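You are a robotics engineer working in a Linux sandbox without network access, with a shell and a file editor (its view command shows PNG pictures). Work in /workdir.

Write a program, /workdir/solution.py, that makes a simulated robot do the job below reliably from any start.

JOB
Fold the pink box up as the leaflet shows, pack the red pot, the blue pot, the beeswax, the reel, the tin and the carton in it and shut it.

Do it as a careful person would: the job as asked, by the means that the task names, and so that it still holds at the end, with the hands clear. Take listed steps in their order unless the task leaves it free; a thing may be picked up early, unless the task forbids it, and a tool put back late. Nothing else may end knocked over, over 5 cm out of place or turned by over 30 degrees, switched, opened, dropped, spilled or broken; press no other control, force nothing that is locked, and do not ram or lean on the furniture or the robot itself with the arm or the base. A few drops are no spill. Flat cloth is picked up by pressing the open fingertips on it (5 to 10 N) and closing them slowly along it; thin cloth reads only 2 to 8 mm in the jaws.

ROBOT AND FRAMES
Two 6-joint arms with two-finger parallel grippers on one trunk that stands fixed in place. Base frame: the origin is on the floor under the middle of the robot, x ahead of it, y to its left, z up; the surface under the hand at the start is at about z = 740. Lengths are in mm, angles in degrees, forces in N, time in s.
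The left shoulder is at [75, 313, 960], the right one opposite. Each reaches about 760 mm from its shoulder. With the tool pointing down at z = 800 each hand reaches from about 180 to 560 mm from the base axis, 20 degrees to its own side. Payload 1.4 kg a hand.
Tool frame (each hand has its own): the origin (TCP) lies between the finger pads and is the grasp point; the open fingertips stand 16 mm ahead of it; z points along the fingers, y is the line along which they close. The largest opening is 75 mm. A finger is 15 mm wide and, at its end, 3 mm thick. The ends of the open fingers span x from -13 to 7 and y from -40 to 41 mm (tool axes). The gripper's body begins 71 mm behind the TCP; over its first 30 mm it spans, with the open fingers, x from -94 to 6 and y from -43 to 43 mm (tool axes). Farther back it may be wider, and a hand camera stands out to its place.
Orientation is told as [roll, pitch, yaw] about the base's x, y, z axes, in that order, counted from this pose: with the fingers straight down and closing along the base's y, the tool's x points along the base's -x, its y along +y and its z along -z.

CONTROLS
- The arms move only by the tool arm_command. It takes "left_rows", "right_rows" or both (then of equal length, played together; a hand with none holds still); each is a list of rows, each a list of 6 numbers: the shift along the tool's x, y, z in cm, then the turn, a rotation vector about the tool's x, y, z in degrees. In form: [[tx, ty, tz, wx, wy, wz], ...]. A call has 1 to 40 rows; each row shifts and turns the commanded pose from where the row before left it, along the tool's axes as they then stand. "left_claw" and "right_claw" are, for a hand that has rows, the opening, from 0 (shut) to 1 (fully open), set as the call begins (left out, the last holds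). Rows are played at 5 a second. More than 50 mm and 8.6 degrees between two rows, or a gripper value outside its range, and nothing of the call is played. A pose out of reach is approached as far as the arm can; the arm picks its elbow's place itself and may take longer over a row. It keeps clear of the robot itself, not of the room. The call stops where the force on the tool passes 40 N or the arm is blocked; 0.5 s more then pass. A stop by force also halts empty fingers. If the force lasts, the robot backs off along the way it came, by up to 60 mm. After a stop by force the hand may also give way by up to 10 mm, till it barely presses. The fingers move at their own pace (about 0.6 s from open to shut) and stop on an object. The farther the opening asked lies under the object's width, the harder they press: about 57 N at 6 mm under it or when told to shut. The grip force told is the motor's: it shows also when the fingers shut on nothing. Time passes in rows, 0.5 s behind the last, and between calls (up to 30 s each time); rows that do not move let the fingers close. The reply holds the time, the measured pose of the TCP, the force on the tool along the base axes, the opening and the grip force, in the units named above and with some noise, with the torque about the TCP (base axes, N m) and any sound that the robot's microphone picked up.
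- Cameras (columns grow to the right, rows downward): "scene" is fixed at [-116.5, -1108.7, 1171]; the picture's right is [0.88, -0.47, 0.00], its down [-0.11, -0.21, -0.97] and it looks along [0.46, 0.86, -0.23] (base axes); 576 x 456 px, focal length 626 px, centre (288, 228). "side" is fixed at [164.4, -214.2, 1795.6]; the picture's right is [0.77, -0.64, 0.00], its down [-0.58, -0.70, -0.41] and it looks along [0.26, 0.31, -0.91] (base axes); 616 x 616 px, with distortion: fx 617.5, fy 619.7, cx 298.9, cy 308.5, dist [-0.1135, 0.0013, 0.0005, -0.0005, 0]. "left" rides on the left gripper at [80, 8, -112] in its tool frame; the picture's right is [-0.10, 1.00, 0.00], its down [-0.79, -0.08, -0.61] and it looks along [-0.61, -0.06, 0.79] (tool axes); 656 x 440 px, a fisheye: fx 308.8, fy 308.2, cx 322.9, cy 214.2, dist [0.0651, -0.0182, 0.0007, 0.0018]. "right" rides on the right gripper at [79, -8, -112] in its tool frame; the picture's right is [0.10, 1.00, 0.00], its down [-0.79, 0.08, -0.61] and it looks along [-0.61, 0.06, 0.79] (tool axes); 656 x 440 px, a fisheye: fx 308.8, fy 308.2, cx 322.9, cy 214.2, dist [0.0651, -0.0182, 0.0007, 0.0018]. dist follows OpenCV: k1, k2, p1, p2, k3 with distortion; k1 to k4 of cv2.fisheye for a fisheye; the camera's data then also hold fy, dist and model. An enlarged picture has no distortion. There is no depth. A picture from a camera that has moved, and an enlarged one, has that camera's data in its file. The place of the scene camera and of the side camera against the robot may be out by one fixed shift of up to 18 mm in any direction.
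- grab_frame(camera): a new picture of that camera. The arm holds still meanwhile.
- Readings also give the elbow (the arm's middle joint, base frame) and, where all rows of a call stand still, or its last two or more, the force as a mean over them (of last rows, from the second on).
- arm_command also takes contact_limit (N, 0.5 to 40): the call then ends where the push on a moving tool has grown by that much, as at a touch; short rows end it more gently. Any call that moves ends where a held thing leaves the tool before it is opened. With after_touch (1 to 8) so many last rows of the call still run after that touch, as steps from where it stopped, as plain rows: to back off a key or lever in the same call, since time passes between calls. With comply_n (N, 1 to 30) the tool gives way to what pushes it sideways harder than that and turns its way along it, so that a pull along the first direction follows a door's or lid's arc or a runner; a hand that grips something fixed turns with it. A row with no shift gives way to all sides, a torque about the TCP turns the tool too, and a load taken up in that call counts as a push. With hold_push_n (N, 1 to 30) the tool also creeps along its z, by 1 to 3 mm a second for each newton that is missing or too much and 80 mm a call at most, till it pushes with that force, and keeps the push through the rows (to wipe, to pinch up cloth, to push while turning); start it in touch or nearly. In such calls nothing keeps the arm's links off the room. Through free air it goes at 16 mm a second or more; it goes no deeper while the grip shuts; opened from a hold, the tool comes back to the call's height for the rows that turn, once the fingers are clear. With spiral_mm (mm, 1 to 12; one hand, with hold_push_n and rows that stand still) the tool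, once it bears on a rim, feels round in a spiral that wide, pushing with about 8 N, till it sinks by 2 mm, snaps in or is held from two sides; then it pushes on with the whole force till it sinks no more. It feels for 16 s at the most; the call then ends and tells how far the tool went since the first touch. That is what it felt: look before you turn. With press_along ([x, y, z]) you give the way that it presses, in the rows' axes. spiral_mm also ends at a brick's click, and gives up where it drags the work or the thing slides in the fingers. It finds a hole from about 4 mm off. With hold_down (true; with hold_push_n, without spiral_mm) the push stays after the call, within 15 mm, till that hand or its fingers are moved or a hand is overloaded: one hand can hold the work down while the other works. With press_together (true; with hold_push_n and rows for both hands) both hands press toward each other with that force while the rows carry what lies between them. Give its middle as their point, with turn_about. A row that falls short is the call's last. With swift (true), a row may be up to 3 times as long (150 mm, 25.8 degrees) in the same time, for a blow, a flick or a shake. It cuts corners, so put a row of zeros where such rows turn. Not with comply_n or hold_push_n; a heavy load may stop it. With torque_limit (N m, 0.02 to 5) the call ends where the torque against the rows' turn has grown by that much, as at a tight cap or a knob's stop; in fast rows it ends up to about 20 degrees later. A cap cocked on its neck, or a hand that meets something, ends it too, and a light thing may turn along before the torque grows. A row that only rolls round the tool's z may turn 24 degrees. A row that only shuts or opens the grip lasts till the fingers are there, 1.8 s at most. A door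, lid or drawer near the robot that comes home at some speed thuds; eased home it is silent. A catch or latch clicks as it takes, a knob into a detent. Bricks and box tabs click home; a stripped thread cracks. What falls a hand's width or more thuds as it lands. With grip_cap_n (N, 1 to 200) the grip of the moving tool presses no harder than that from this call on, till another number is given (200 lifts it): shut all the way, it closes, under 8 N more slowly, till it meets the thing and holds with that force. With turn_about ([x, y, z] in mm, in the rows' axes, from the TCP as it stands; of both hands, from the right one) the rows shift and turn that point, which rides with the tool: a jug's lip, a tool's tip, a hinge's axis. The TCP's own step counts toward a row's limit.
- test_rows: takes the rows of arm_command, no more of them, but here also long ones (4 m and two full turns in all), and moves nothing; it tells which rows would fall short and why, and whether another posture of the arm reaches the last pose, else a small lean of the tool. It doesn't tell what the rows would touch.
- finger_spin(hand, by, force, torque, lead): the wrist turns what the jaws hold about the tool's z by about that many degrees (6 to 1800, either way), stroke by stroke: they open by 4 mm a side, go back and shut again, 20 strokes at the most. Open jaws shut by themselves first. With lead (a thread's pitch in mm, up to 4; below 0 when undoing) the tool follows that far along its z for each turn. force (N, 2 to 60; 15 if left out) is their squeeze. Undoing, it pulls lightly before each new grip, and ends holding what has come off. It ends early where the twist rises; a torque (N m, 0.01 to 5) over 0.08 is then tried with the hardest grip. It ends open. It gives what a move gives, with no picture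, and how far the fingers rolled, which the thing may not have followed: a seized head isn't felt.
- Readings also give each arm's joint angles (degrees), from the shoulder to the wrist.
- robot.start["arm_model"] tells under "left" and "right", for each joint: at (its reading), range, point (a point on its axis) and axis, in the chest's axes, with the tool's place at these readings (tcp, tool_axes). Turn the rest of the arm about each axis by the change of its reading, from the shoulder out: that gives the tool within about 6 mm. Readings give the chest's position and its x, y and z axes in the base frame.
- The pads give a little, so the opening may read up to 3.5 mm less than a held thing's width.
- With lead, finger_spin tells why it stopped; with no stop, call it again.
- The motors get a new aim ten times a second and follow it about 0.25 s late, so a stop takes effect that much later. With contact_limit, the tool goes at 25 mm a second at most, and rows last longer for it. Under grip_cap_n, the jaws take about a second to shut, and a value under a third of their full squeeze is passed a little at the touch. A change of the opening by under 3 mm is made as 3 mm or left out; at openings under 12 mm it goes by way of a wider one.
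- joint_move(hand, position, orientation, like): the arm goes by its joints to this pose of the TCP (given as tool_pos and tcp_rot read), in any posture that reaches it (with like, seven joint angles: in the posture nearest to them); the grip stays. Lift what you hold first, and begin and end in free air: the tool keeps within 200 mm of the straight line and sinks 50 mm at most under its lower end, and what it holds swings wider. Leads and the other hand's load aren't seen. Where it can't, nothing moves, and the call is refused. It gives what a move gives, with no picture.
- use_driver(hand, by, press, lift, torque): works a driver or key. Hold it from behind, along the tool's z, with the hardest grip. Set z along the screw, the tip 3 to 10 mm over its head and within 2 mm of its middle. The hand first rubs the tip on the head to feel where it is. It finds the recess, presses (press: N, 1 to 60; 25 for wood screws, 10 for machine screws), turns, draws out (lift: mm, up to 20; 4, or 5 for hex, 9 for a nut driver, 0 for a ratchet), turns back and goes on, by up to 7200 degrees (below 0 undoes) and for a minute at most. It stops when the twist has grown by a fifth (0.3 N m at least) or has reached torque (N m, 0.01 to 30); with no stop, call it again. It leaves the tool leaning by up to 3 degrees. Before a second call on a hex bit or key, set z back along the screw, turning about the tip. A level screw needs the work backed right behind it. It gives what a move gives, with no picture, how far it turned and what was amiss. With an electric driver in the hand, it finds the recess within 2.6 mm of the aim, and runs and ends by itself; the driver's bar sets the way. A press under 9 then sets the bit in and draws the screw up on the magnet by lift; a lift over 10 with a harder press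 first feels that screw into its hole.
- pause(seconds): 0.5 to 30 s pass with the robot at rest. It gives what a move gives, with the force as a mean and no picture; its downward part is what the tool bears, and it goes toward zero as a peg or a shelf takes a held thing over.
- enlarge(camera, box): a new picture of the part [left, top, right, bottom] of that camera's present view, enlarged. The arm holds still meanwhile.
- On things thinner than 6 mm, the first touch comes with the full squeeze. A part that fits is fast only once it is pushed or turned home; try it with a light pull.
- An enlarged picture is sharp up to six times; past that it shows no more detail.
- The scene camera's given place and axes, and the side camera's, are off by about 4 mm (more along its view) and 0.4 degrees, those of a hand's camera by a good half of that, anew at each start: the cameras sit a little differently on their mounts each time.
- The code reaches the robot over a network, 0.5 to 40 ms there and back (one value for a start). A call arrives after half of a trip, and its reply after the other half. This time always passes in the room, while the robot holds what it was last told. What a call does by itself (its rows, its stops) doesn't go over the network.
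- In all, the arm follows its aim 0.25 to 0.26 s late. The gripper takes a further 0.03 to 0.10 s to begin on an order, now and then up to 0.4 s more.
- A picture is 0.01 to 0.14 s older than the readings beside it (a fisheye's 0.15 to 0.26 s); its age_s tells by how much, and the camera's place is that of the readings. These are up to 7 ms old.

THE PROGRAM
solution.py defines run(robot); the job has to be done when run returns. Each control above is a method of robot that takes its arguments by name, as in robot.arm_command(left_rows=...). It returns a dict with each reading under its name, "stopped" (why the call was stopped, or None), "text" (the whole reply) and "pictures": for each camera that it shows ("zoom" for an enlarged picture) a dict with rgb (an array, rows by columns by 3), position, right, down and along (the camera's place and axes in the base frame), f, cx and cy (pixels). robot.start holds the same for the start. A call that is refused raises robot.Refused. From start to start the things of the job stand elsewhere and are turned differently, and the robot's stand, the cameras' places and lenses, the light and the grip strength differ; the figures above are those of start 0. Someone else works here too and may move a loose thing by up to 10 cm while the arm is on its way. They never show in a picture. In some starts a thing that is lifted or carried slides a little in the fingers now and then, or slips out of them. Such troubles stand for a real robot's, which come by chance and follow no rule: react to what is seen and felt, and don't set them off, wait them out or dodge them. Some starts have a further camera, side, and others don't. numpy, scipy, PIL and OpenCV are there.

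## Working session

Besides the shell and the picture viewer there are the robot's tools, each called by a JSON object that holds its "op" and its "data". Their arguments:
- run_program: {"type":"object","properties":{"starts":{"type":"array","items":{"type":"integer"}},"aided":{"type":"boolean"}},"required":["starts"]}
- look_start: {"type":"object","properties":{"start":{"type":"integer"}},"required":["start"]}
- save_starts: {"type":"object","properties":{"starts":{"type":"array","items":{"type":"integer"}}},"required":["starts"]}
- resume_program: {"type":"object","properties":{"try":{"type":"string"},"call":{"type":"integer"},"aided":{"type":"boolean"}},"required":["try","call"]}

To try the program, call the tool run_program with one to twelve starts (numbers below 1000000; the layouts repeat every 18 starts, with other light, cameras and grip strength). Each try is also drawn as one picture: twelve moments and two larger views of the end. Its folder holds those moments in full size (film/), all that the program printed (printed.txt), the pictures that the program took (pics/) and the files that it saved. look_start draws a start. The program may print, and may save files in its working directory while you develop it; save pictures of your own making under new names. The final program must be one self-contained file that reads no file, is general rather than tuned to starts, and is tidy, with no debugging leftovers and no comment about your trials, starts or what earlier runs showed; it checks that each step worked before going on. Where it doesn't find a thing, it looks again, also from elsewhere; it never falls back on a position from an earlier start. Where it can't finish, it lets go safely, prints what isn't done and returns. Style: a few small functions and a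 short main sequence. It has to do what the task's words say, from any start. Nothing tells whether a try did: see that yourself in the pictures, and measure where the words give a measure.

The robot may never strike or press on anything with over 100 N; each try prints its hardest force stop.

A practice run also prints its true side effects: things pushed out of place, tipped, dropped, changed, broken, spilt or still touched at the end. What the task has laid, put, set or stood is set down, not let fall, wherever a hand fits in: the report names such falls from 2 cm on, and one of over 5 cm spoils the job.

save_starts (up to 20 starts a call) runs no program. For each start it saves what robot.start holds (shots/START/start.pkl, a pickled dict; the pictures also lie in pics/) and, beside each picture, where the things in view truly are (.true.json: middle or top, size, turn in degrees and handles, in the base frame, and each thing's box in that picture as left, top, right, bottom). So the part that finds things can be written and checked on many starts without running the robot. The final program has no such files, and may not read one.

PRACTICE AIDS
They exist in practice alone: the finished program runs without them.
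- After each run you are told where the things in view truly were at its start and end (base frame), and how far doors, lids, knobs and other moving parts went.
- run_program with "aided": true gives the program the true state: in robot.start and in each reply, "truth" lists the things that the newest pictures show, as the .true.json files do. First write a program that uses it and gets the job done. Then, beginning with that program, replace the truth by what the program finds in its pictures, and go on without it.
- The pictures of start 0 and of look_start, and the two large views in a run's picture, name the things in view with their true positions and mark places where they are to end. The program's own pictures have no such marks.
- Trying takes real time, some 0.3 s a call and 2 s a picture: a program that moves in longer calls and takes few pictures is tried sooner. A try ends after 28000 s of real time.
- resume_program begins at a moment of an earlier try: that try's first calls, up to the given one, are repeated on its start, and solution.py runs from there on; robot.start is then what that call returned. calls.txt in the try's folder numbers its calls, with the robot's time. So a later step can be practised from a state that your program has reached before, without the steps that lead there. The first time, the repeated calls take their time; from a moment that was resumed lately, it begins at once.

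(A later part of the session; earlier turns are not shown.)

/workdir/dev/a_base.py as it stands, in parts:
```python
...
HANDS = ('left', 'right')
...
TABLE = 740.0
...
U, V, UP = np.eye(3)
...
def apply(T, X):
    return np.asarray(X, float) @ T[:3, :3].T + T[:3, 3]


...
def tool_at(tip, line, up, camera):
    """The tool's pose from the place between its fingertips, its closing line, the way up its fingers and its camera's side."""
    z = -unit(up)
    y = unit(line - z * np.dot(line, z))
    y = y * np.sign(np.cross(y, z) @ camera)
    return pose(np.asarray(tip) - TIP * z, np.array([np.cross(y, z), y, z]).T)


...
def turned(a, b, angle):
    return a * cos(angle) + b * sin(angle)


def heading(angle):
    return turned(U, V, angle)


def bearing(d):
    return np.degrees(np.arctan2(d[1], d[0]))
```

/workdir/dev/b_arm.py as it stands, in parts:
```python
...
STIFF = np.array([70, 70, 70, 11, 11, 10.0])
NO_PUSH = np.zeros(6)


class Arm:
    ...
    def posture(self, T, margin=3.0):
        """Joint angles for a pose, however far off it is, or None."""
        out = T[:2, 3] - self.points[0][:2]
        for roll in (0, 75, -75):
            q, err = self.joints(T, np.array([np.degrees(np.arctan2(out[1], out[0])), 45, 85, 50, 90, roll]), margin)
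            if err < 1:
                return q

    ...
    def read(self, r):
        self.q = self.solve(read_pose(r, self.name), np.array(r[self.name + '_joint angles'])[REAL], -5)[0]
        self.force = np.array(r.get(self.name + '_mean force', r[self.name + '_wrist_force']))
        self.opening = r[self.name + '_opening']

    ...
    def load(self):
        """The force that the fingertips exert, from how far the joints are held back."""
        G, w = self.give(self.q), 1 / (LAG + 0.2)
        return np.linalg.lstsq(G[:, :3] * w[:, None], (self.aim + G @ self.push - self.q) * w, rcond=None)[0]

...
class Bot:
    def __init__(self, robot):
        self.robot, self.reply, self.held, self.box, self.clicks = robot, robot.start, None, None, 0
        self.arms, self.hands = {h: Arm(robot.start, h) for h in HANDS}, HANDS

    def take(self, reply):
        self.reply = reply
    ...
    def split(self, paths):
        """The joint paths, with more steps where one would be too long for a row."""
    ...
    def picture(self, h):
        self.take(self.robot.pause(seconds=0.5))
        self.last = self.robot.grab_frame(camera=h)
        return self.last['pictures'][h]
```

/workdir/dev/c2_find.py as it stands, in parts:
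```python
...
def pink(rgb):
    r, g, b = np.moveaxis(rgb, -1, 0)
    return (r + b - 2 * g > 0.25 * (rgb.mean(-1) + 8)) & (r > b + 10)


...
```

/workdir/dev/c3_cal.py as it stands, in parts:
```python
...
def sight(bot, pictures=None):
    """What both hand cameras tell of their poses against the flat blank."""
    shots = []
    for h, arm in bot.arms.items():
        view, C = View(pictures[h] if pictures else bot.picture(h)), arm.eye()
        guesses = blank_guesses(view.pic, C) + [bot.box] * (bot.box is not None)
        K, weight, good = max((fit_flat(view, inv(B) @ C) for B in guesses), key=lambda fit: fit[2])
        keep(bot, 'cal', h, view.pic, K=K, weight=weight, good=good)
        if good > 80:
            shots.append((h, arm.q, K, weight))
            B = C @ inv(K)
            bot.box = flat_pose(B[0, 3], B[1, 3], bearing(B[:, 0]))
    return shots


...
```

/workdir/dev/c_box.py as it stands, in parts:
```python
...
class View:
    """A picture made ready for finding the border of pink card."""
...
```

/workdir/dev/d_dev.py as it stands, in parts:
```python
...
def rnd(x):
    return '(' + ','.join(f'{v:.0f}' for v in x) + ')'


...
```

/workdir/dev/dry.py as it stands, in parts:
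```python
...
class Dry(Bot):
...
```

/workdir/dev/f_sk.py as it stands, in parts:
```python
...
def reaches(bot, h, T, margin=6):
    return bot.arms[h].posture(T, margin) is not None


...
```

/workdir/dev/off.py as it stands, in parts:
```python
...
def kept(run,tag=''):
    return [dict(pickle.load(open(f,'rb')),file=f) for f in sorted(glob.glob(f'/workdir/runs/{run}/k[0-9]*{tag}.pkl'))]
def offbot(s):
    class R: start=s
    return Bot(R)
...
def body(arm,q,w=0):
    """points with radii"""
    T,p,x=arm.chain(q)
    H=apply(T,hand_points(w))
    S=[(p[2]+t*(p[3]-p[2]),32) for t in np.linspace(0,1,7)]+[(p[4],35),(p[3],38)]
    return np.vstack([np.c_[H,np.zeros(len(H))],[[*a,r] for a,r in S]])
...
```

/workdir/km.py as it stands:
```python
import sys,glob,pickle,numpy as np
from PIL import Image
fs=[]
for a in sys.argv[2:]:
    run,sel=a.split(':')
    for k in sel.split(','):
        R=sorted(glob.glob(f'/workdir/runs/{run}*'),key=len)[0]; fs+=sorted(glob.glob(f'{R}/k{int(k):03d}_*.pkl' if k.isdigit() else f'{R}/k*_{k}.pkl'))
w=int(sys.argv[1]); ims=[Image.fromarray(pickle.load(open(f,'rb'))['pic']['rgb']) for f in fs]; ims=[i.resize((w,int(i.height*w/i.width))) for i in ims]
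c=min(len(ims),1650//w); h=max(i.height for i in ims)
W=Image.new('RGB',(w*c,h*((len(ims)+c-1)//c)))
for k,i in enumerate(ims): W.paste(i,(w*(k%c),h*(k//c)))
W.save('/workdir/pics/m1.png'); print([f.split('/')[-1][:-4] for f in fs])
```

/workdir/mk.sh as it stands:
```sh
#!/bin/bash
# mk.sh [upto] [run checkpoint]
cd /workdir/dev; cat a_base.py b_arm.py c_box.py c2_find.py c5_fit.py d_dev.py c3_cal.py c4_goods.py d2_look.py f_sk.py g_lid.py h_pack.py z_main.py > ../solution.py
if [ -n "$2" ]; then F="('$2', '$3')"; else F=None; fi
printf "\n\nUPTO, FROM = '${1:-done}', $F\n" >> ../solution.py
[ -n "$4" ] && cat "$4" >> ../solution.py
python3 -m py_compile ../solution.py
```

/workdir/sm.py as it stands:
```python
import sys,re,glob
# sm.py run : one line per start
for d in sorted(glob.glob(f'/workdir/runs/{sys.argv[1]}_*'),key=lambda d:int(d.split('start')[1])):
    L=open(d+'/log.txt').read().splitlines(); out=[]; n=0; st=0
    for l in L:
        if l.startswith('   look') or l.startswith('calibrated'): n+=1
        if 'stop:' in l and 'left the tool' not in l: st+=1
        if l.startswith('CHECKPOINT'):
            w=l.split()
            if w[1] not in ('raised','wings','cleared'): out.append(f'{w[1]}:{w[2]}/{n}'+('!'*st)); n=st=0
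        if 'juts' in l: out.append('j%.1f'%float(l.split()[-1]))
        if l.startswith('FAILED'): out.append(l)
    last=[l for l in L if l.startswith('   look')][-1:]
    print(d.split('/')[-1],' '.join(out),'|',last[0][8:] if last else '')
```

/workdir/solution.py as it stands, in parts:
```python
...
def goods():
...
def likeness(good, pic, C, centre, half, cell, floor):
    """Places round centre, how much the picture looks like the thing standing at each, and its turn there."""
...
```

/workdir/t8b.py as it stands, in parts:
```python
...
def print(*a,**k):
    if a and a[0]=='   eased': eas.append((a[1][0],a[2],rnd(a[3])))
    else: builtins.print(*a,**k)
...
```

```bash
cd /workdir; python3 sm.py 089 | cut -c1-250; for s in 18 29 31; do echo == $s; awk '/CHECKPOINT edges/{f=1} /CHECKPOINT gathered/{f=0} f' runs/089_start$s/log.txt | cut -c1-150 | sed 's/(array//; s/ e([^)]*)//' | grep -v "down True" | head -22; done
```

```text
089_start18 found:32/1 laid:165/1 sides:239/6 fears:286/4 bears:332/4 tray:389/4 edges:523/10 FAILED the things are not within reach of the box | 78 t=898 wrong=0.014 (386,-40,-3) (390,-40,742,-3,0) flap=55.0/55
089_start20 found:32/1 laid:66/1 sides:167/8 fears:214/4 bears:260/4 tray:322/4 edges:445/9 gathered:501/0 open:531/2 packed:621/6 j-0.1 done:719/1 | 76 t=1322 wrong=0.095 (382,-28,-1) (380,-33,741,-1,0) lid=91.7/94
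089_start21 found:32/1 laid:100/2 sides:188/7 fears:235/4 bears:281/4 tray:335/4 edges:485/11 gathered:541/0 open:571/2 packed:705/9 j0.1 done:760/1 | 92 t=1383 wrong=0.092 (399,-39,5) (395,-43,741,5,0) lid=93.6/95
089_start22 found:32/1 laid:68/1 sides:145/6 fears:192/4 bears:238/4 tray:309/5! edges:416/8 gathered:450/0 open:480/2 packed:605/9 j-0.2 done:662/1 | 76 t=1215 wrong=0.101 (385,-41,-2) (376,-40,741,-2,0) lid=93.0/94
089_start25 found:32/1 laid:88/1 sides:187/8 fears:234/4 bears:280/4 tray:342/4 edges:457/9 gathered:502/0 open:532/2 packed:622/6 j26.3 j0.0 done:718/1 | 76 t=1331 wrong=0.091 (388,-36,1) (401,-36,741,1,0) lid=94.4/94
089_start26 found:32/1 laid:147/2! sides:263/9 fears:310/4 bears:356/4 tray:410/4 edges:516/8 gathered:538/0 open:569/2 packed:674/7 j-0.1 done:770/1 | 86 t=1374 wrong=0.125 (390,-37,-1) (382,-35,741,0,0) lid=94.6/94
089_start29 found:32/1 laid:157/2 sides:277/9 fears:324/4 bears:370/4 tray:424/4 edges:553/10 FAILED the things are not within reach of the box | 70 t=997 wrong=0.013 (374,-35,-1) (382,-32,742,-1,0) flap=53.3/53
089_start30 found:32/1 laid:166/2 sides:243/6 fears:290/4 bears:336/4 tray:394/4 edges:512/9 gathered:523/0 open:554/2 packed:650/7 j-0.3 done:709/1 | 85 t=1279 wrong=0.107 (390,-34,-0) (392,-40,741,0,0) lid=93.3/94
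089_start31 found:32/1 laid:66/1 sides:165/8 fears:212/4 bears:258/4 tray:315/4 edges:420/8 FAILED the things are not within reach of the box | 52 t=768 wrong=0.015 (391,-40,-1) (381,-41,741,-1,0) flap=59.1/59
089_start32 found:32/1 laid:135/1 sides:227/7 fears:274/4 bears:320/4 tray:377/4 edges:497/9 gathered:508/0 open:539/2 packed:629/6 j-0.1 done:686/1 | 76 t=1261 wrong=0.097 (396,-34,3) (395,-38,741,3,0) lid=92.2/95
089_start33 found:32/1 laid:67/1 sides:184/9 fears:231/4 bears:277/4 tray:334/4 edges:467/10 gathered:579/0 open:609/2 packed:713/7 j27.3 j0.1 done:813/1 | 91 t=1448 wrong=0.102 (391,-25,-2) (400,-25,741,-2,0) lid=92.7/94
089_start35 found:32/1 laid:129/1 sides:227/8 fears:274/4 bears:320/4 tray:379/4! edges:499/9 gathered:499/0 open:529/2 packed:619/6 j0.1 done:717/1 | 75 t=1279 wrong=0.089 (378,-29,1) (388,-31,741,0,0) lid=93.3/95
== 18
CHECKPOINT edges 523 t=908
   red pot 0.92 [563.73 127.18] 0.0 was [564.73 126.68] ([566.5, 127.5, 751. ]), 171.0, 0)
took red pot left 161 25 l (172,174,5) d(1,-2,-0) F(2,-1,-2) o36 | [390, -41, 742, -3] flap=54.8
   blue pot 0.82 [504. 354.] 0.0 was [505. 355.] ([510. , 352.6, 751. ]), 20.0, 0)
took blue pot left -173 25 l (100,399,3) d(1,-1,-1) F(2,0,-1) o37 | [390, -41, 742, -3] 
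   reel 0.23 [605.5  61. ] 0.0 was [605.   57.5] ([605.3,  58.4, 750. ]), 126.0, 0)
   reel 0.12 [605.5  61. ] 0.0 was [605.   57.5] ([605.3,  58.4, 750. ]), 126.0, 0)
   reel 0.30 [601.   62.5] 0.0 was [605.   57.5] ([605.3,  58.4, 750. ]), 126.0, 0)
   reel 0.63 [602.5  57.5] 0.0 was [605.   57.5] ([605.3,  58.4, 750. ]), 126.0, 0)
   reel 0.26 [604.5  58. ] 0.0 was [602.5  57.5] ([605.3,  58.4, 750. ]), 126.0, 0)
   reel 0.11 [604.5  58. ] 0.0 was [602.5  57.5] ([605.3,  58.4, 750. ]), 126.0, 0)
   reel 0.33 [604.5  58. ] 0.0 was [602.5  57.5] ([605.3,  58.4, 750. ]), 126.0, 0)
   reel 0.65 [602.5  60. ] 0.0 was [602.5  57.5] ([605.3,  58.4, 750. ]), 126.0, 0)
   reel 0.29 [604.5  57.5] 0.0 was [602.5  60. ] ([605.3,  58.4, 750. ]), 126.0, 0)
   reel 0.10 [604.5  57.5] 0.0 was [602.5  60. ] ([605.3,  58.4, 750. ]), 126.0, 0)
   reel 0.32 [604.5  59. ] 0.0 was [602.5  60. ] ([605.3,  58.4, 750. ]), 126.0, 0)
   reel 0.64 [602.5  60. ] 0.0 was [602.5  60. ] ([605.3,  58.4, 750. ]), 126.0, 0)
   reel 0.29 [604.5  57.5] 0.0 was [602.5  60. ] ([605.3,  58.4, 750. ]), 126.0, 0)
   reel 0.11 [604.5  57.5] 0.0 was [602.5  60. ] ([605.3,  58.4, 750. ]), 126.0, 0)
   reel 0.32 [604.5  59. ] 0.0 was [602.5  60. ] ([605.3,  58.4, 750. ]), 126.0, 0)
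   reel 0.62 [602.5  60. ] 0.0 was [602.5  60. ] ([605.3,  58.4, 750. ]), 126.0, 0)
   reel 0.31 [604.5  57.5] 0.0 was [602.5  60. ] ([605.3,  58.4, 750. ]), 126.0, 0)
== 29
CHECKPOINT edges 553 t=1007
   red pot 0.92 [563.48  53.88] 0.0 was [564.48  56.38] ([563.4,  55.7, 751. ]), -176.0, 0)
took red pot left 154 25 l (190,94,3) d(1,2,-1) F(3,-1,-1) o37 | [382, -32, 742, -1] 
   carton 0.66 [ 589.96 -278.44] 6.0 was [ 589.46 -280.44] ([ 590.5, -280.5,  750. ]), 3.0, 0)
took carton right -174 25 r (226,-236,5) d(2,3,0) F(2,0,-1) o33 | [382, -32, 742, -1] flap=52.7
   tin 0.58 [ 817.5 -285. ] 0.0 was [ 817.5 -287.5] ([ 293.4, -295.9,  749. ]), 46.0, 0)
   tin 0.58 [ 815.  -282.5] 0.0 was [ 817.5 -285. ] ([ 293.4, -295.9,  749. ]), 46.0, 0)
   tin 0.57 [ 815. -285.] 0.0 was [ 815.  -282.5] ([ 293.4, -295.9,  749. ]), 46.0, 0)
   tin 0.55 [ 817.5 -285. ] 0.0 was [ 815. -285.] ([ 293.4, -295.9,  749. ]), 46.0, 0)
   tin 0.55 [ 817.5 -285. ] 0.0 was [ 817.5 -285. ] ([ 293.4, -295.9,  749. ]), 46.0, 0)
   tin 0.58 [ 815.  -282.5] 0.0 was [ 817.5 -285. ] ([ 293.4, -295.9,  749. ]), 46.0, 0)
   tin 0.63 [ 815. -285.] 0.0 was [ 815.  -282.5] ([ 293.4, -295.9,  749. ]), 46.0, 0)
   tin 0.60 [ 817.5 -285. ] 0.0 was [ 815. -285.] ([ 293.4, -295.9,  749. ]), 46.0, 0)
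   tin 0.62 [ 815. -285.] 0.0 was [ 817.5 -285. ] ([ 293.4, -295.9,  749. ]), 46.0, 0)
   tin 0.62 [ 815. -285.] 0.0 was [ 815. -285.] ([ 293.4, -295.9,  749. ]), 46.0, 0)
   tin 0.66 [ 815. -285.] 0.0 was [ 815. -285.] ([ 293.4, -295.9,  749. ]), 46.0, 0)
   tin 0.68 [ 817.5 -285. ] 0.0 was [ 815. -285.] ([ 293.4, -295.9,  749. ]), 46.0, 0)
   tin 0.69 [ 817.5 -285. ] 0.0 was [ 817.5 -285. ] ([ 293.4, -295.9,  749. ]), 46.0, 0)
   tin 0.63 [ 815. -285.] 0.0 was [ 817.5 -285. ] ([ 293.4, -295.9,  749. ]), 46.0, 0)
   tin 0.63 [ 817.5 -285. ] 0.0 was [ 815. -285.] ([ 293.4, -295.9,  749. ]), 46.0, 0)
   tin 0.65 [ 817.5 -285. ] 0.0 was [ 817.5 -285. ] ([ 293.4, -295.9,  749. ]), 46.0, 0)
   tin 0.63 [ 815. -285.] 0.0 was [ 817.5 -285. ] ([ 293.4, -295.9,  749. ]), 46.0, 0)
== 31
CHECKPOINT edges 420 t=778
   red pot 0.90 [679.  247.5] 0.0 was [672.5 250. ] ([678. , 246.3, 751. ]), 114.0, 0)
took red pot left 175 32 l (290,291,6) d(3,-0,1) F(-0,-0,-1) o36 | [381, -41, 742, -1] flap=58.8
   reel 0.43 [597. 104.] 0.0 was [595. 105.] ([597.1, 101.8, 750. ]), -136.0, 0)
took reel left 175 39 l (207,144,7) d(-0,-2,1) F(3,-1,-1) o45 | [332, -52, 741, -16] 
   carton 0.56 [ 691. -117.] 174.0 was [ 695.  -117.5] ([ 699.8, -113.9,  750. ]), -94.0, 0)
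   carton 0.56 [ 690.  -116.5] 174.0 was [ 691. -117.] ([ 699.8, -113.9,  750. ]), -94.0, 0)
took carton right 174 46 r (303,-72,7) d(-0,1,1) F(4,1,-1) o0 | [332, -52, 741, -16] 
down False r (303,-72,7) d(-0,1,1) F(4,1,-1) o0 | [332, -52, 741, -16] 
   carton 0.66 [ 725.  -105.5] 48.0 was [ 690.  -116.5] ([ 725.8, -110. ,  750. ]), -133.0, 0)
   blue pot 0.65 [695. -30.] 0.0 was [690.  -27.5] ([694.3, -33.8, 751. ]), -118.0, 0)
drawn r (263,-5,66) d(0,-1,-2) F(-1,-0,0) o0 | [332, -52, 741, -16] 
   blue pot 0.69 [668.3  -49.62] 0.0 was [669.3  -41.12] ([665.2, -50.7, 751. ]), -118.0, 0)
   blue pot 0.78 [667.3  -50.62] 0.0 was [668.3  -49.62] ([665.2, -50.7, 751. ]), -118.0, 0)
took blue pot right -158 39 r (282,-7,7) d(2,-1,1) F(2,1,-2) o37 | [332, -52, 741, -16] 
   tin 0.37 [ 762. -240.] 0.0 was [ 760. -245.] ([ 764. , -244.3,  749. ]), -14.0, 0)
   tin 0.39 [ 766.5 -240. ] 0.0 was [ 760. -245.] ([ 764. , -244.3,  749. ]), -14.0, 0)
   tin 0.69 [ 765.  -241.5] 0.0 was [ 760. -245.] ([ 764. , -244.3,  749. ]), -14.0, 0)
drawn r (331,-201,63) d(-0,-0,-2) F(-4,-0,2) o0 | [332, -52, 741, -16] 
   tin 0.52 [ 763.09 -244.7 ] 0.0 was [ 737.09 -243.7 ] ([ 762. , -245.3,  749. ]), -14.0, 0)
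   tin 0.31 [ 766.59 -242.7 ] 0.0 was [ 763.09 -244.7 ] ([ 762. , -245.3,  749. ]), -14.0, 0)
   tin 0.71 [ 763.59 -244.2 ] 0.0 was [ 763.09 -244.7 ] ([ 762. , -245.3,  749. ]), -14.0, 0)
```

```bash
cd /workdir && ls runs/089_start18 | grep -n "item\|survey" | tr '\n' ' ' | cut -c1-500; echo; ls runs/089_start29 | grep "item\|survey" | tr '\n' ' '| cut -c1-500; echo; ls runs/089_start31 | grep "item\|survey" | tr '\n' ' '| cut -c1-500; python3 km.py 540 089_start18:81,82,83 089_start29:13,14 089_start31:53,54,55,56
```

```text
26:k013_survey.pkl 27:k014_survey.pkl 28:k015_item.pkl 29:k016_item.pkl 30:k017_item.pkl 31:k018_survey.pkl 32:k019_survey.pkl 33:k020_item.pkl 34:k021_item.pkl 35:k022_item.pkl 36:k023_survey.pkl 37:k024_survey.pkl 38:k025_item.pkl 39:k026_item.pkl 40:k027_item.pkl 41:k028_survey.pkl 42:k029_survey.pkl 43:k030_item.pkl 44:k031_item.pkl 45:k032_item.pkl 46:k033_survey.pkl 47:k034_survey.pkl 48:k035_item.pkl 49:k036_item.pkl 50:k037_item.pkl 51:k038_survey.pkl 52:k039_survey.pkl 53:k040_item.pkl 

k013_survey.pkl k014_survey.pkl k015_item.pkl k016_item.pkl k017_item.pkl k018_item.pkl k019_item.pkl k071_item.pkl k072_item.pkl k073_survey.pkl k074_survey.pkl k075_survey.pkl k076_survey.pkl k077_survey.pkl k078_survey.pkl k079_survey.pkl k080_survey.pkl k081_survey.pkl k082_survey.pkl k083_survey.pkl k084_survey.pkl k085_survey.pkl k086_survey.pkl k087_survey.pkl k088_survey.pkl k089_survey.pkl k090_survey.pkl k091_survey.pkl k092_survey.pkl k093_survey.pkl k094_survey.pkl k095_survey.pkl k0

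k013_survey.pkl k014_survey.pkl k053_item.pkl k054_item.pkl k055_item.pkl k056_item.pkl k057_item.pkl k058_item.pkl k059_item.pkl k060_item.pkl k061_item.pkl k062_item.pkl k063_item.pkl k064_item.pkl k065_item.pkl k066_item.pkl k067_item.pkl k068_item.pkl k069_item.pkl k070_item.pkl k071_item.pkl k072_item.pkl k073_item.pkl k074_item.pkl k075_item.pkl k076_item.pkl k077_item.pkl k078_item.pkl k079_item.pkl k080_item.pkl k081_item.pkl k082_item.pkl k083_item.pkl k084_item.pkl k085_item.pkl k086_i
['k081_item', 'k082_item', 'k083_item', 'k013_survey', 'k014_survey', 'k053_item', 'k054_item', 'k055_item', 'k056_item']
```

View /workdir/pics/m1.png

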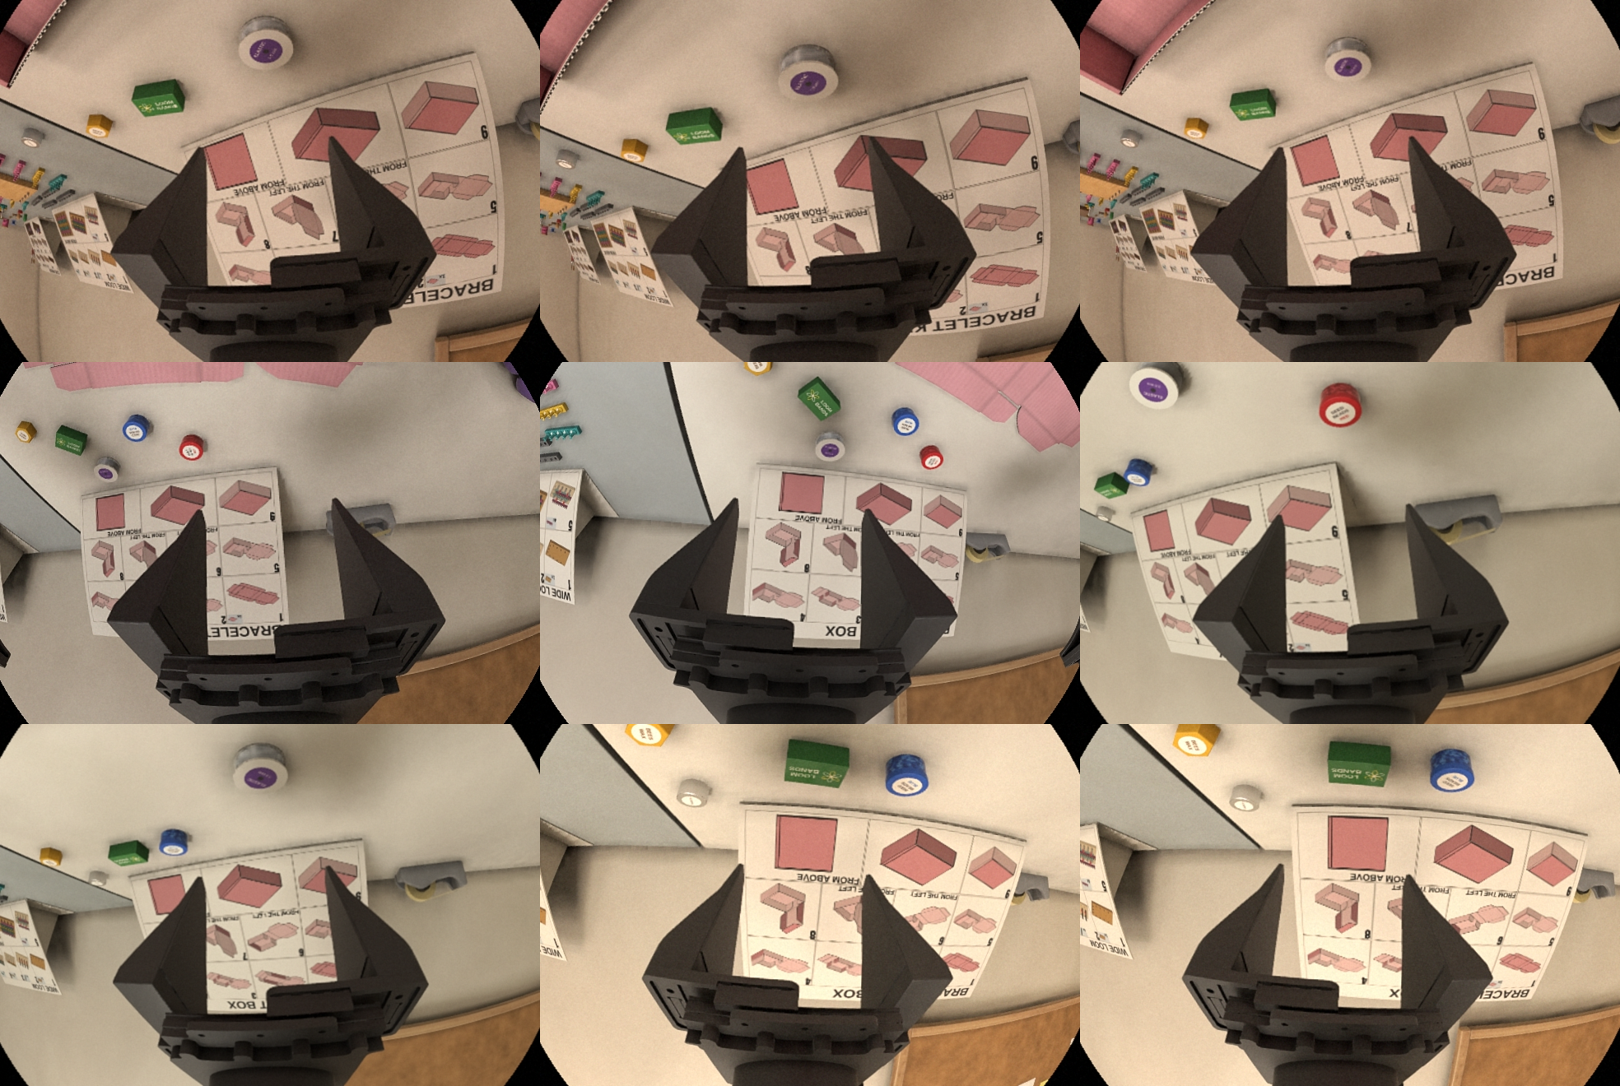

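```bash
cd /workdir && awk '/CHECKPOINT edges/{f=1} f' runs/089_start31/log.txt | cut -c1-150 | sed 's/(array//' | grep -A1 "drawn\|stop\|tin r" | grep -v "^--" | head -30; grep -h -B1 -A1 drawn runs/089_start20/log.txt runs/089_start33/log.txt runs/089_start21/log.txt| cut -c1-150; ls runs/089_start31/film; cat dev/c2_find.py | head -60
```

```text
drawn r (263,-5,66) d(0,-1,-2) e(-1,-1,-0) F(-1,-0,0) o0 | [332, -52, 741, -16] 
   blue pot 0.69 [668.3  -49.62] 0.0 was [669.3  -41.12] ([665.2, -50.7, 751. ]), -118.0, 0)
drawn r (331,-201,63) d(-0,-0,-2) e(-1,0,-2) F(-4,-0,2) o0 | [332, -52, 741, -16] 
   tin 0.52 [ 763.09 -244.7 ] 0.0 was [ 737.09 -243.7 ] ([ 762. , -245.3,  749. ]), -14.0, 0)
drawn r (331,-205,63) d(1,-1,-2) e(1,0,-2) F(-5,0,2) o0 | [332, -52, 741, -16] 
   tin 0.51 [ 760.17 -244.4 ] 0.0 was [ 735.67 -246.4 ] ([ 759. , -245.2,  749. ]), -14.0, 0)
drawn r (328,-205,62) d(1,-1,-3) e(0,-1,-3) F(-4,-1,1) o0 | [332, -52, 741, -16] 
   tin 0.50 [ 758.76 -245.62] 0.0 was [ 732.76 -247.62] ([ 757. , -246.2,  749. ]), -14.0, 0)
drawn r (327,-205,62) d(1,-1,-3) e(-1,-2,-1) F(-3,-1,1) o0 | [332, -52, 741, -16] 
   tin 0.54 [ 755.85 -245.29] 0.0 was [ 731.35 -247.29] ([ 755. , -246.2,  749. ]), -14.0, 0)
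drawn r (322,-208,62) d(1,-3,-3) e(-1,-0,-0) F(-1,0,2) o0 | [332, -52, 741, -16] 
   tin 0.56 [ 754.43 -246.49] 0.0 was [ 726.93 -248.49] ([ 752. , -247.2,  749. ]), -14.0, 0)
drawn r (319,-207,62) d(-0,-2,-3) e(-1,-3,-2) F(-3,-0,1) o0 | [332, -52, 741, -16] 
   tin 0.61 [ 753.02 -246.15] 0.0 was [ 725.52 -248.15] ([ 751. , -247.2,  749. ]), -14.0, 0)
drawn r (318,-209,64) d(-1,-3,-1) e(1,-3,-2) F(-4,-0,3) o0 | [332, -52, 741, -16] 
   tin 0.56 [ 750.1  -247.32] 0.0 was [ 724.1  -249.32] ([ 747. , -248.2,  749. ]), -13.0, 0)
drawn r (314,-209,62) d(0,-3,-3) e(-0,-4,-1) F(-5,-1,3) o0 | [332, -52, 741, -16] 
   tin 0.58 [ 747.18 -246.95] 0.0 was [ 719.68 -248.95] ([ 745. , -248.2,  749. ]), -13.0, 0)
drawn r (311,-211,65) d(-0,-4,-0) e(-0,-2,-2) F(-4,-1,2) o0 | [332, -52, 741, -16] 
   tin 0.66 [ 745.76 -248.11] 0.0 was [ 716.76 -250.11] ([ 744. , -248.1,  749. ]), -13.0, 0)
drawn r (312,-212,63) d(0,-4,-2) e(1,-4,-1) F(-4,-1,1) o0 | [332, -52, 741, -16] 
   tin 0.58 [ 744.34 -249.23] 0.0 was [ 716.84 -251.23] ([ 743. , -249.1,  749. ]), -13.0, 0)
drawn r (309,-213,63) d(1,-5,-2) e(1,-2,-3) F(-2,-1,1) o0 | [332, -52, 741, -16] 
   tin 0.26 [ 738.42 -161.8 ] 0.0 was [ 713.92 -250.8 ] ([ 718.9, -256. ,  757. ]), -70.0, 82)
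   reel 0.75 [730.5 -60. ] 0.0 was [730. -65.] (array([728.9, -62.6, 750. ]), 64.0, 0)
drawn r (308,-35,63) d(0,-2,-3) e(2,1,-5) F(-3,-2,2) o0 | [380, -37, 742, -1] 
   reel 0.00 [704.58  30.23] 0.0 was [704.08 -69.27] (array([609.9, -64.6, 750. ]), 65.0, 0)
00_0s.png
01_36s.png
02_95s.png
03_134s.png
04_189s.png
05_266s.png
06_416s.png
07_574s.png
08_707s.png
09_832s.png
10_1028s.png
11_1154s.png


def overhead(pic, C, centre, half, cell, z=TABLE):
    """A square of the level z as the camera at C shows it, seen from above, and where the picture covers it."""
    s = np.arange(-half, half + cell / 2, cell)
    X = np.dstack([*np.meshgrid(centre[0] + s, centre[1] + s, indexing='ij'), np.full((len(s), len(s)), z)])
    c = apply(inv(C), X)
    q = (project(pic, c) - 0.5).astype(np.float32)
    rgb = cv2.remap(pic['rgb'], q[..., 0], q[..., 1], cv2.INTER_LINEAR).astype(np.float32)
    return X, rgb * (c[..., 2:] > 0)


def pink(rgb):
    r, g, b = np.moveaxis(rgb, -1, 0)
    return (r + b - 2 * g > 0.25 * (rgb.mean(-1) + 8)) & (r > b + 10)


def blank_guesses(pic, C, cell=6):
    """The likeliest poses of the flat blank, one for each way round."""
    X, rgb = overhead(pic, C, (380, 0), 660, cell)
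    evidence = np.where(pink(rgb), 1, -1.0 * (rgb.max(2) > 75)).astype(np.float32)
    n, found = 340 // cell, []
    for yaw in range(0, 360, 6):
        shape = np.zeros((2 * n + 1, 2 * n + 1), np.float32)
        for panel in PANELS.values():
            cv2.fillPoly(shape, [np.round((np.array(panel[3]) @ rotv([0, 0, yaw])[:2, :2].T)[:, ::-1] / cell + n).astype(np.int32)], 1)
        score = cv2.filter2D(evidence, -1, shape, borderType=cv2.BORDER_CONSTANT)
        found.append((score.max(), yaw, X.reshape(-1, 3)[score.argmax()]))
    best = max(found, key=lambda f: f[0])
    other = max((f for f in found if cos(f[1] - best[1]) < 0), key=lambda f: f[0])
    return [flat_pose(*f[2][:2], f[1]) for f in (best, other)]
```

```bash
cd /workdir && awk '/CHECKPOINT edges/{f=1} f' runs/089_start31/log.txt | cut -c1-150 | sed 's/(array//' | head -8; sed -n 420,440p runs/089_start31/calls.txt | tr '\n' ';'; cat > t10.py <<'E'
exec(open('/workdir/dev/dry.py').read())
b=Dry(13); a=b.arms['right']; home=heading(185)
for lean in (57,62,66,70):
    up,side=turned(UP,home,lean),np.cross(home,UP)*-1
    out=[]
    for sd in (side,-side):
        D=max([d for d in range(640,800,3) if reaches(b,'right',tool_at(np.array([60,-300,757])-d*home,np.cross(up,sd),up,sd),3.5)]+[0])
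        T=tool_at(np.array([60,-300,757])-D*home,np.cross(up,sd),up,sd)
        q=a.posture(T); S=body(a,q,0) if q is not None else np.zeros((1,4))
        out.append((D,None if q is None else q.round().tolist(),round((S[:,2]-S[:,3]).min()-740)))
    print(lean,out)
print(a.lo,a.hi)
E
python3 t10.py
```

```text
CHECKPOINT edges 420 t=778
   red pot 0.90 [679.  247.5] 0.0 was [672.5 250. ] ([678. , 246.3, 751. ]), 114.0, 0)
took red pot left 175 32 l (290,291,6) d(3,-0,1) e(-2,-3,1) F(-0,-0,-1) o36 | [381, -41, 742, -1] flap=58.8
down True l (-4,-138,12) d(-1,-4,7) e(-10,-0,-5) F(-1,-0,-3) o36 | [332, -53, 741, -16] 
   reel 0.43 [597. 104.] 0.0 was [595. 105.] ([597.1, 101.8, 750. ]), -136.0, 0)
took reel left 175 39 l (207,144,7) d(-0,-2,1) e(-1,-0,-3) F(3,-1,-1) o45 | [332, -52, 741, -16] 
down True l (68,-133,12) d(-1,1,6) e(3,0,0) F(2,-2,-4) o45 | [332, -52, 741, -16] 
   carton 0.56 [ 691. -117.] 174.0 was [ 695.  -117.5] ([ 699.8, -113.9,  750. ]), -94.0, 0)
420 778.5 s joint_move;421 782.4 s arm_command;422 783.4 s pause;423 783.4 s grab_frame;424 784.7 s arm_command;425 786.7 s arm_command;426 789.6 s arm_command;427 791.1 s arm_command;428 796.7 s arm_command;429 799.4 s arm_command;430 800.7 s arm_command;431 802.4 s arm_command;432 808.5 s arm_command;433 809.5 s pause;434 809.5 s grab_frame;435 810.7 s arm_command;436 812.6 s arm_command;437 815.3 s arm_command;438 816.8 s arm_command;439 820.9 s arm_command;440 823.6 s arm_command;57 [(745, [9.0, 94.0, 20.0, 9.0, 94.0, -88.0], 18), (745, [1.0, 94.0, 20.0, 9.0, 86.0, 88.0], 18)]
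62 [(754, [9.0, 97.0, 18.0, 2.0, 94.0, -88.0], 18), (754, [1.0, 97.0, 18.0, 2.0, 86.0, 88.0], 18)]
66 [(760, [9.0, 102.0, 12.0, -1.0, 94.0, -88.0], 15), (760, [1.0, 102.0, 12.0, -1.0, 86.0, 88.0], 15)]
70 [(763, [9.0, 103.0, 13.0, -7.0, 94.0, -89.0], 8), (763, [1.0, 103.0, 13.0, -7.0, 86.0, 89.0], 8)]
[-148.  -88.    2.  -88.    2. -118.] [173. 118. 175.  88. 178. 118.]
```

```bash
cd /workdir && sed -n '/^class View/,$p' dev/c2_find.py; cat dev/c5_fit.py
```

```text
SPANS = {'side': (-2, 110), 'fear': (-70, 130), 'bear': (-70, 130), 'wing': (-2, 125), 'flap': (-2, 110),
         'front': (-2, 100), 'roll': (-2, 185), 'back': (-2, 95), 'lid': (-10, 100)}


def rings(spacing=14):
    """The panels' outlines in short steps: each step's ends, its outward normal, whether it is a crease, and its panel's number."""
    out = []
    for i, (_, _, _, corners, creased) in enumerate(PANELS.values()):
        P = np.c_[corners, np.zeros(len(corners))]
        sign = np.sign(cv2.contourArea(np.float32(corners), True))
        for j, (a, b) in enumerate(zip(P, np.roll(P, -1, 0))):
            steps = np.linspace(a, b, 2 + int(np.linalg.norm(b - a) / spacing))
            out += [(p, q, sign * np.cross(unit(b - a), UP), j in creased, i) for p, q in zip(steps, steps[1:])]
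    return map(np.array, zip(*out))


RING_A, RING_B, RING_N, RING_CREASE, RING_PANEL = rings()
MIDDLES = np.array([RING_A[RING_PANEL == i].mean(0) for i in range(len(NAMES))])


def render(pic, C, angles):
    """Where the camera at C, in the box's frame, would see pink; the card's cut edges aren't pink."""
    T, image = stack(angles), np.zeros(pic['rgb'].shape[:2], np.uint8)
    middles = place(T, MIDDLES, np.arange(len(T)))
    eyes = np.einsum('nji,nj->ni', T[:, :3, :3], C[:3, 3] - T[:, :3, 3])
    corners = np.stack([place(inv(C) @ T, P, RING_PANEL) for P in (RING_A, RING_A + CARD * UP, RING_B + CARD * UP, RING_B)], 1)
    quads = np.int32(8 * np.clip(project(pic, corners) - 0.5, -3000, 3000))
    facing = ((eyes[RING_PANEL] - RING_A) * RING_N).sum(1) > 0
    for i in np.lexsort((-np.linalg.norm(middles - C[:3, 3], axis=1), middles[:, 2] > 6)):
        mine = RING_PANEL == i
        cv2.fillPoly(image, [quads[mine, int(eyes[i, 2] > CARD / 2)]], 1, shift=3)
        for value in (1, 0):
            cv2.fillPoly(image, list(quads[mine & facing & (RING_CREASE == value)]), value, shift=3)
    return image


def rough_fit(view, C, angles, groups):
    """The camera's pose against the box and the grouped angles that account best for the pink in the picture, and the share left wrong."""
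    evidence = cv2.GaussianBlur((pink(view.pic['rgb'].astype(np.float32)) * 2 - np.float32(1)).astype(np.float32) * (1 - view.dark), (0, 0), 1.2)
    score = lambda state: float(np.vdot(evidence, render(view.pic, *state)))
    slide = lambda state, x: (pose([x[0], x[1], 0], rotv([0, 0, x[2]])) @ state[0], state[1])
    state = C, dict(angles)
    for steps in ((8, 4), (16, 4, 2, 1), (2, 1)):
        for group in groups:
            state = scan(score, state, group, steps[-1] == 4)
        for step in steps:
            for _ in range(12):
                best = max([state] + [slide(state, s * x) for x in np.diag([step, step, step / 2]) for s in (1, -1)], key=score)
                if best is state:
                    break
                state = best
    drawn = evidence[render(view.pic, *state) > 0]
    return (*state, (np.sum(drawn < -0.5) + 500) / (np.sum(drawn > 0.5) + 500))


def scan(score, state, group, wide):
    """The best angles for one or two creases that hang together."""
    spans = [SPANS[n.strip('+-')] for n in group]
    bent = lambda values: (state[0], {**state[1], **dict(zip(group, values))})
    if wide and len(group) > 1:
        state = max([state, *map(bent, product(*(np.arange(*span, step) for span, step in zip(spans, (5, 12)))))], key=score)
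    for name, span in zip(group, spans):
        state = max([state] + [(state[0], {**state[1], name: a}) for a in np.arange(*span, 3.0)], key=score)
    return state


def fine_fit(view, C, angles, names):
    """Refine the camera's pose and the named angles on the card's edges."""
    def state(x):
        return pose(x[:3], rotv([0, 0, x[5]])) @ C @ nudge([0, 0, 0, *x[3:5], x[6]]), {**angles, **{n: angles[n] + a for n, a in zip(names, x[7:])}}
    x, doubt = np.zeros(7 + len(names)), np.array([3, 3, 0.4, 0.08, 0.08, 2, 0.08] + [4] * len(names))
    for reach in (8, 5, 3, 3):
        m = view.match(*state(x), reach)
        misfit = lambda x: np.r_[view.misfit(state(x)[0], stack(state(x)[1]), m), x / doubt * 0.5]
        x = least_squares(misfit, x, loss='cauchy', f_scale=max(0.7, reach / 5), max_nfev=8).x
    return state(x)
```

```bash
cd /workdir && cat > t11.py <<'E'
exec(open('/workdir/dev/off.py').read())
def cast(rgb):
    p=rgb[::4,::4].reshape(-1,3).astype(float); p=p[(p.mean(1)>90)&(p.max(1)<250)&~pink(p)]
    return np.median(np.log(p/p[:,1:2]),0)[[0,2]]
for run in sorted(glob.glob('/workdir/runs/08[79]_start*')):
    K=kept(run.split('/')[-1]); out=''
    for h in HANDS:
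        c=np.array([cast(k['pic']['rgb']) for k in K if k['h']==h and k['tag'] in('cal','survey','item')][:14])
        out+=f" | {h[0]} first {rnd(100*c[0])} med {rnd(100*np.median(c,0))} sd {rnd(100*c.std(0))}"
    print(run[-12:],out)
E
python3 t11.py
```

```text
s/087_start0  | l first (2,-5) med (2,-5) sd (0,0) | r first (0,-5) med (5,-8) sd (1,1)
/087_start11  | l first (4,-10) med (4,-10) sd (0,0) | r first (5,-9) med (5,-9) sd (0,1)
/087_start13  | l first (8,-14) med (8,-13) sd (0,1) | r first (2,-11) med (3,-12) sd (1,1)
/087_start14  | l first (8,-9) med (8,-9) sd (0,1) | r first (5,-8) med (5,-9) sd (0,0)
/087_start15  | l first (11,-14) med (11,-14) sd (0,1) | r first (4,-8) med (9,-12) sd (2,1)
/087_start17  | l first (1,-8) med (1,-9) sd (0,1) | r first (5,-10) med (6,-10) sd (0,1)
s/087_start3  | l first (10,-13) med (10,-12) sd (0,1) | r first (11,-12) med (11,-13) sd (1,1)
s/087_start4  | l first (4,-11) med (4,-11) sd (0,0) | r first (-1,-6) med (3,-9) sd (2,2)
s/087_start5  | l first (6,-6) med (6,-6) sd (0,0) | r first (1,-3) med (6,-6) sd (1,1)
s/087_start6  | l first (6,-8) med (6,-8) sd (0,0) | r first (10,-10) med (10,-11) sd (1,1)
s/087_start7  | l first (11,-12) med (11,-12) sd (0,0) | r first (3,-7) med (8,-11) sd (2,2)
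s/087_start9  | l first (5,-11) med (5,-11) sd (0,1) | r first (-8,-4) med (-2,-7) sd (1,1)
/089_start18  | l first (15,-16) med (15,-16) sd (0,1) | r first (9,-14) med (9,-14) sd (1,1)
/089_start20  | l first (5,-9) med (6,-10) sd (0,1) | r first (7,-8) med (7,-8) sd (1,1)
/089_start21  | l first (5,-8) med (5,-8) sd (0,1) | r first (5,-8) med (5,-9) sd (1,1)
/089_start22  | l first (7,-9) med (7,-9) sd (0,1) | r first (7,-9) med (8,-10) sd (1,1)
/089_start25  | l first (8,-13) med (8,-12) sd (0,0) | r first (1,-7) med (6,-10) sd (1,1)
/089_start26  | l first (9,-12) med (9,-11) sd (0,0) | r first (1,-7) med (4,-10) sd (1,1)
/089_start29  | l first (8,-10) med (8,-10) sd (0,0) | r first (7,-9) med (7,-10) sd (0,1)
/089_start30  | l first (9,-17) med (9,-16) sd (0,1) | r first (7,-15) med (8,-15) sd (0,1)
/089_start31  | l first (8,-15) med (8,-14) sd (0,1) | r first (11,-16) med (12,-17) sd (1,2)
/089_start32  | l first (4,-10) med (4,-10) sd (0,1) | r first (4,-7) med (5,-7) sd (0,0)
/089_start33  | l first (6,-12) med (6,-11) sd (0,1) | r first (1,-6) med (6,-10) sd (2,2)
/089_start35  | l first (6,-14) med (6,-14) sd (0,0) | r first (6,-13) med (7,-13) sd (0,0)
```

```bash
cd /workdir && python3 - <<'E'
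def sub(f,a,b):
    s=open(f).read(); assert s.count(a)==1,(f,a,s.count(a)); open(f,'w').write(s.replace(a,b))
sub('dev/b_arm.py',"""        return self.last['pictures'][h]""","""        return self.balanced(h, self.last['pictures'][h])

    def balanced(self, h, pic):
        \"\"\"The picture without its camera's colour cast, which shows on the pale table and walls.\"\"\"
        pale = pic['rgb'][::4, ::4].reshape(-1, 3) + 1.0
        pale = pale[(pale.mean(1) > 90) & (pale.max(1) < 250) & ~pink(pale)]
        if len(pale) > 1500:
            self.casts[h].append(np.median(pale / pale[:, 1:2], 0))
        return {**pic, 'rgb': np.uint8(np.clip(pic['rgb'] * PALE / np.median(self.casts[h] or [PALE], 0), 0, 255))}""")
sub('dev/b_arm.py',"""for h in HANDS}, HANDS
""","""for h in HANDS}, HANDS
        self.casts = {h: [] for h in HANDS}
""")
sub('dev/b_arm.py',"NO_PUSH = np.zeros(6)\n","NO_PUSH = np.zeros(6)\nPALE = np.array([1.06, 1, 0.91])\n")
sub('dev/c3_cal.py',"View(pictures[h] if pictures else bot.picture(h))","View(bot.balanced(h, pictures[h]) if pictures else bot.picture(h))")
E
./mk.sh done; cat > mkset.py <<'E'
exec(open('/workdir/dev/off.py').read())
S=[]
for run in sorted(glob.glob('/workdir/runs/08[79]_start*')):
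    name=run.split('/')[-1]; K=kept(name)
    n,st,arms,state,th=pickle.load(open(run+'/ck_laid.pkl','rb')); b=offbot(st)
    n0,_,arms0,state0,_=pickle.load(open(run+'/ck_found.pkl','rb'))
    lastcal=max(i for i,k in enumerate(K) if k['tag']=='cal'); seen={}
    for i,k in enumerate(K):
        if k['tag']=='cal': b.balanced(k['h'],k['pic'])
        if k['tag'] not in('survey','item') or not k['truth']: continue
        if name[:3]=='087' and k['tag']=='item': continue
        T={t['name']:t for t in k['truth']}; delta=(state if i>lastcal else state0)['delta']
        key=(k['tag'],k.get('name'),k['h'],tuple((k['C'][:3,3]/20).round()))
        if key in seen: continue
        seen[key]=1
        spots={g.name:(apply(delta,T[g.name]['centre']),T[g.name]['yaw']+bearing(delta[:,0]),T[g.name].get('tilt')) for g in goods() if g.name in T}
        S.append(dict(id=name[4:]+':'+k['file'].split('/')[-1][1:4],run=name,tag=k['tag'],name=k.get('name'),pic=b.balanced(k['h'],k['pic']),C=k['C'],spots=spots))
pickle.dump(S,open('/tmp/set.pkl','wb')); print(len(S),sum(s['tag']=='survey' for s in S))
E
python3 mkset.py; cat > ev.py <<'E'
exec(open('/workdir/dev/off.py').read())
S=pickle.load(open('/tmp/set.pkl','rb'))
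for g in goods():
    if len(sys.argv)>1 and g.name not in sys.argv[1:]: continue
    R=[];F=[];V=[]
    for s in S:
        t=s['spots'].get(g.name)
        if s['tag']=='item':
            if s['name']!=g.name or t is None or t[2]: continue
            X,sc,yaw=likeness(g,s['pic'],s['C'],t[0][:2],130,1.5,TABLE+3*(t[0][2]>TABLE+g.height/2+1.9))
        else: X,sc,yaw=likeness(g,s['pic'],s['C'],(520,0),420,2.5,TABLE)
        far=np.linalg.norm(X-t[0][:2],axis=2)>40 if t else np.ones(sc.shape,bool)
        if g.name=='tin':
            for n,o in s['spots'].items():
                if n!='tin': sc=sc*(np.linalg.norm(X-o[0][:2],axis=2)>22)
        i=np.unravel_index((sc*far).argmax(),sc.shape)
        if t or sc[i]>0: F.append((round(sc[i],2),s['id'],rnd(X[i]),t is not None))
        if t:
            i=np.unravel_index((sc*~far).argmax(),sc.shape)
            r=(round(sc[i],2),s['id'],round(np.linalg.norm(X[i]-t[0][:2]),1),0 if g.round else round(abs((yaw[i]-t[1]+90)%180-90)))
            (R if s['tag']=='item' else V).append(r)
    f=lambda L:' '.join(':'.join(str(x) for x in r) for r in L).replace('start','')
    print(g.name,len(R),'\n  low',f(sorted(R)[:5]),'\n  err',f(sorted([r for r in R if r[0]>.35],key=lambda r:-r[2]-r[3]/3)[:4]),'\n  survey err',f(sorted([r for r in V if r[0]>.38],key=lambda r:-r[2]-r[3]/3)[:3]),'\n  false',f(sorted(F)[::-1][:7 if g.name=='tin' else 3]))
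    if g.name=='tin': print('  survey',np.sort([r[0] for r in V]))
E
time python3 ev.py
```

```text
219 52
red pot 26 
  low 0.87:20:054:1.1:0 0.88:30:070:2.5:0 0.89:21:072:2.7:0 0.89:26:071:1.4:0 0.89:32:063:1.1:0 
  err 0.91:32:015:5.0:0 0.92:25:015:4.3:0 0.96:35:015:3.6:0 0.93:18:015:3.2:0 
  survey err 0.42:21:014:15.4:0 0.41:13:014:10.7:0 0.46:26:014:9.9:0 
  false 0.29:3:014:(608,318):True 0.29:21:014:(605,315):True 0.27:31:014:(672,202):True
blue pot 26 
  low 0.73:31:058:3.5:0 0.77:31:059:4.0:0 0.84:21:066:2.8:0 0.84:22:059:2.2:0 0.84:26:015:1.1:0 
  err 0.91:18:080:5.9:0 0.77:31:059:4.0:0 0.73:31:058:3.5:0 0.84:31:060:3.5:0 
  survey err 0.43:33:014:8.2:0 0.42:18:014:7.9:0 0.53:31:014:7.3:0 
  false 0.28:18:014:(515,312):True 0.27:0:014:(518,315):True 0.26:3:014:(668,80):True
beeswax 17 
  low 0.83:32:067:2.7:0 0.83:33:078:2.7:0 0.84:22:061:1.4:0 0.84:25:066:2.7:0 0.85:21:078:1.1:0 
  err 0.87:35:066:4.1:0 0.89:30:017:3.5:0 0.86:33:058:3.5:0 0.87:26:016:3.2:0 
  survey err 0.56:7:013:9.4:0 0.54:4:013:7.6:0 0.65:14:013:6.6:0 
  false 0.23:33:013:(635,-152):True 0.23:20:013:(578,-182):True 0.23:18:013:(580,-145):True
reel 34 
  low 0.0:20:058:183.8:0 0.54:20:059:4.0:0 0.62:21:080:3.5:0 0.63:25:068:2.7:0 0.65:25:058:2.8:0 
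  err 0.83:33:061:6.8:0 0.69:33:064:6.8:0 0.86:33:068:6.6:0 0.83:33:059:5.6:0 
  survey err 0.84:11:013:7.3:0 0.97:9:014:5.2:0 0.82:29:013:5.2:0 
  false 0.32:6:013:(418,400):True 0.23:4:014:(455,382):True 0.23:22:014:(460,390):True
tin 30 
  low 0.56:18:017:2.5:0 0.56:21:068:2.5:0 0.57:31:093:1.1:0 0.59:18:020:2.5:0 0.6:18:016:1.1:0 
  err 0.64:31:062:6.1:0 0.6:31:061:4.3:0 0.82:31:063:3.5:0 0.72:26:068:3.2:0 
  survey err 0.66:13:013:37.8:0 0.53:31:013:37.3:0 0.67:7:013:16.7:0 
  false 0.66:21:014:(588,262):True 0.63:6:014:(888,-218):True 0.63:3:014:(590,260):True 0.62:0:013:(900,125):True 0.59:0:014:(870,10):True 0.58:29:074:(818,-285):True 0.58:15:013:(900,92):True
  survey [-4.   -4.   -4.   -0.   -0.    0.51  0.53  0.56  0.57  0.59  0.62  0.62  0.66  0.66  0.67  0.67  0.69  0.69  0.7   0.71  0.73  0.74  0.74  0.75  0.75  0.76  0.76  0.76
  0.76  0.76  0.77  0.77  0.77  0.77  0.77  0.78  0.78  0.78  0.79  0.79  0.81  0.82  0.82  0.82  0.83  0.83  0.83  0.84  0.84  0.84  0.87  0.88]
carton 25 
  low 0.64:22:054:2.1:0 0.64:31:055:3.6:4 0.65:31:056:3.6:2 0.66:22:069:2.1:1 0.67:29:072:2.2:3 
  err 0.69:32:021:5.1:0 0.7:32:073:4.0:3 0.64:31:055:3.6:4 0.72:33:087:4.0:2 
  survey err 0.65:30:013:8.6:5 0.67:14:013:9.9:0 0.73:31:014:7.9:4 
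  false 0.27:20:013:(565,-275):True 0.26:35:013:(535,-292):True 0.24:17:013:(535,-292):True
real	0m39.855s
user	0m38.355s
sys	0m2.124s
```

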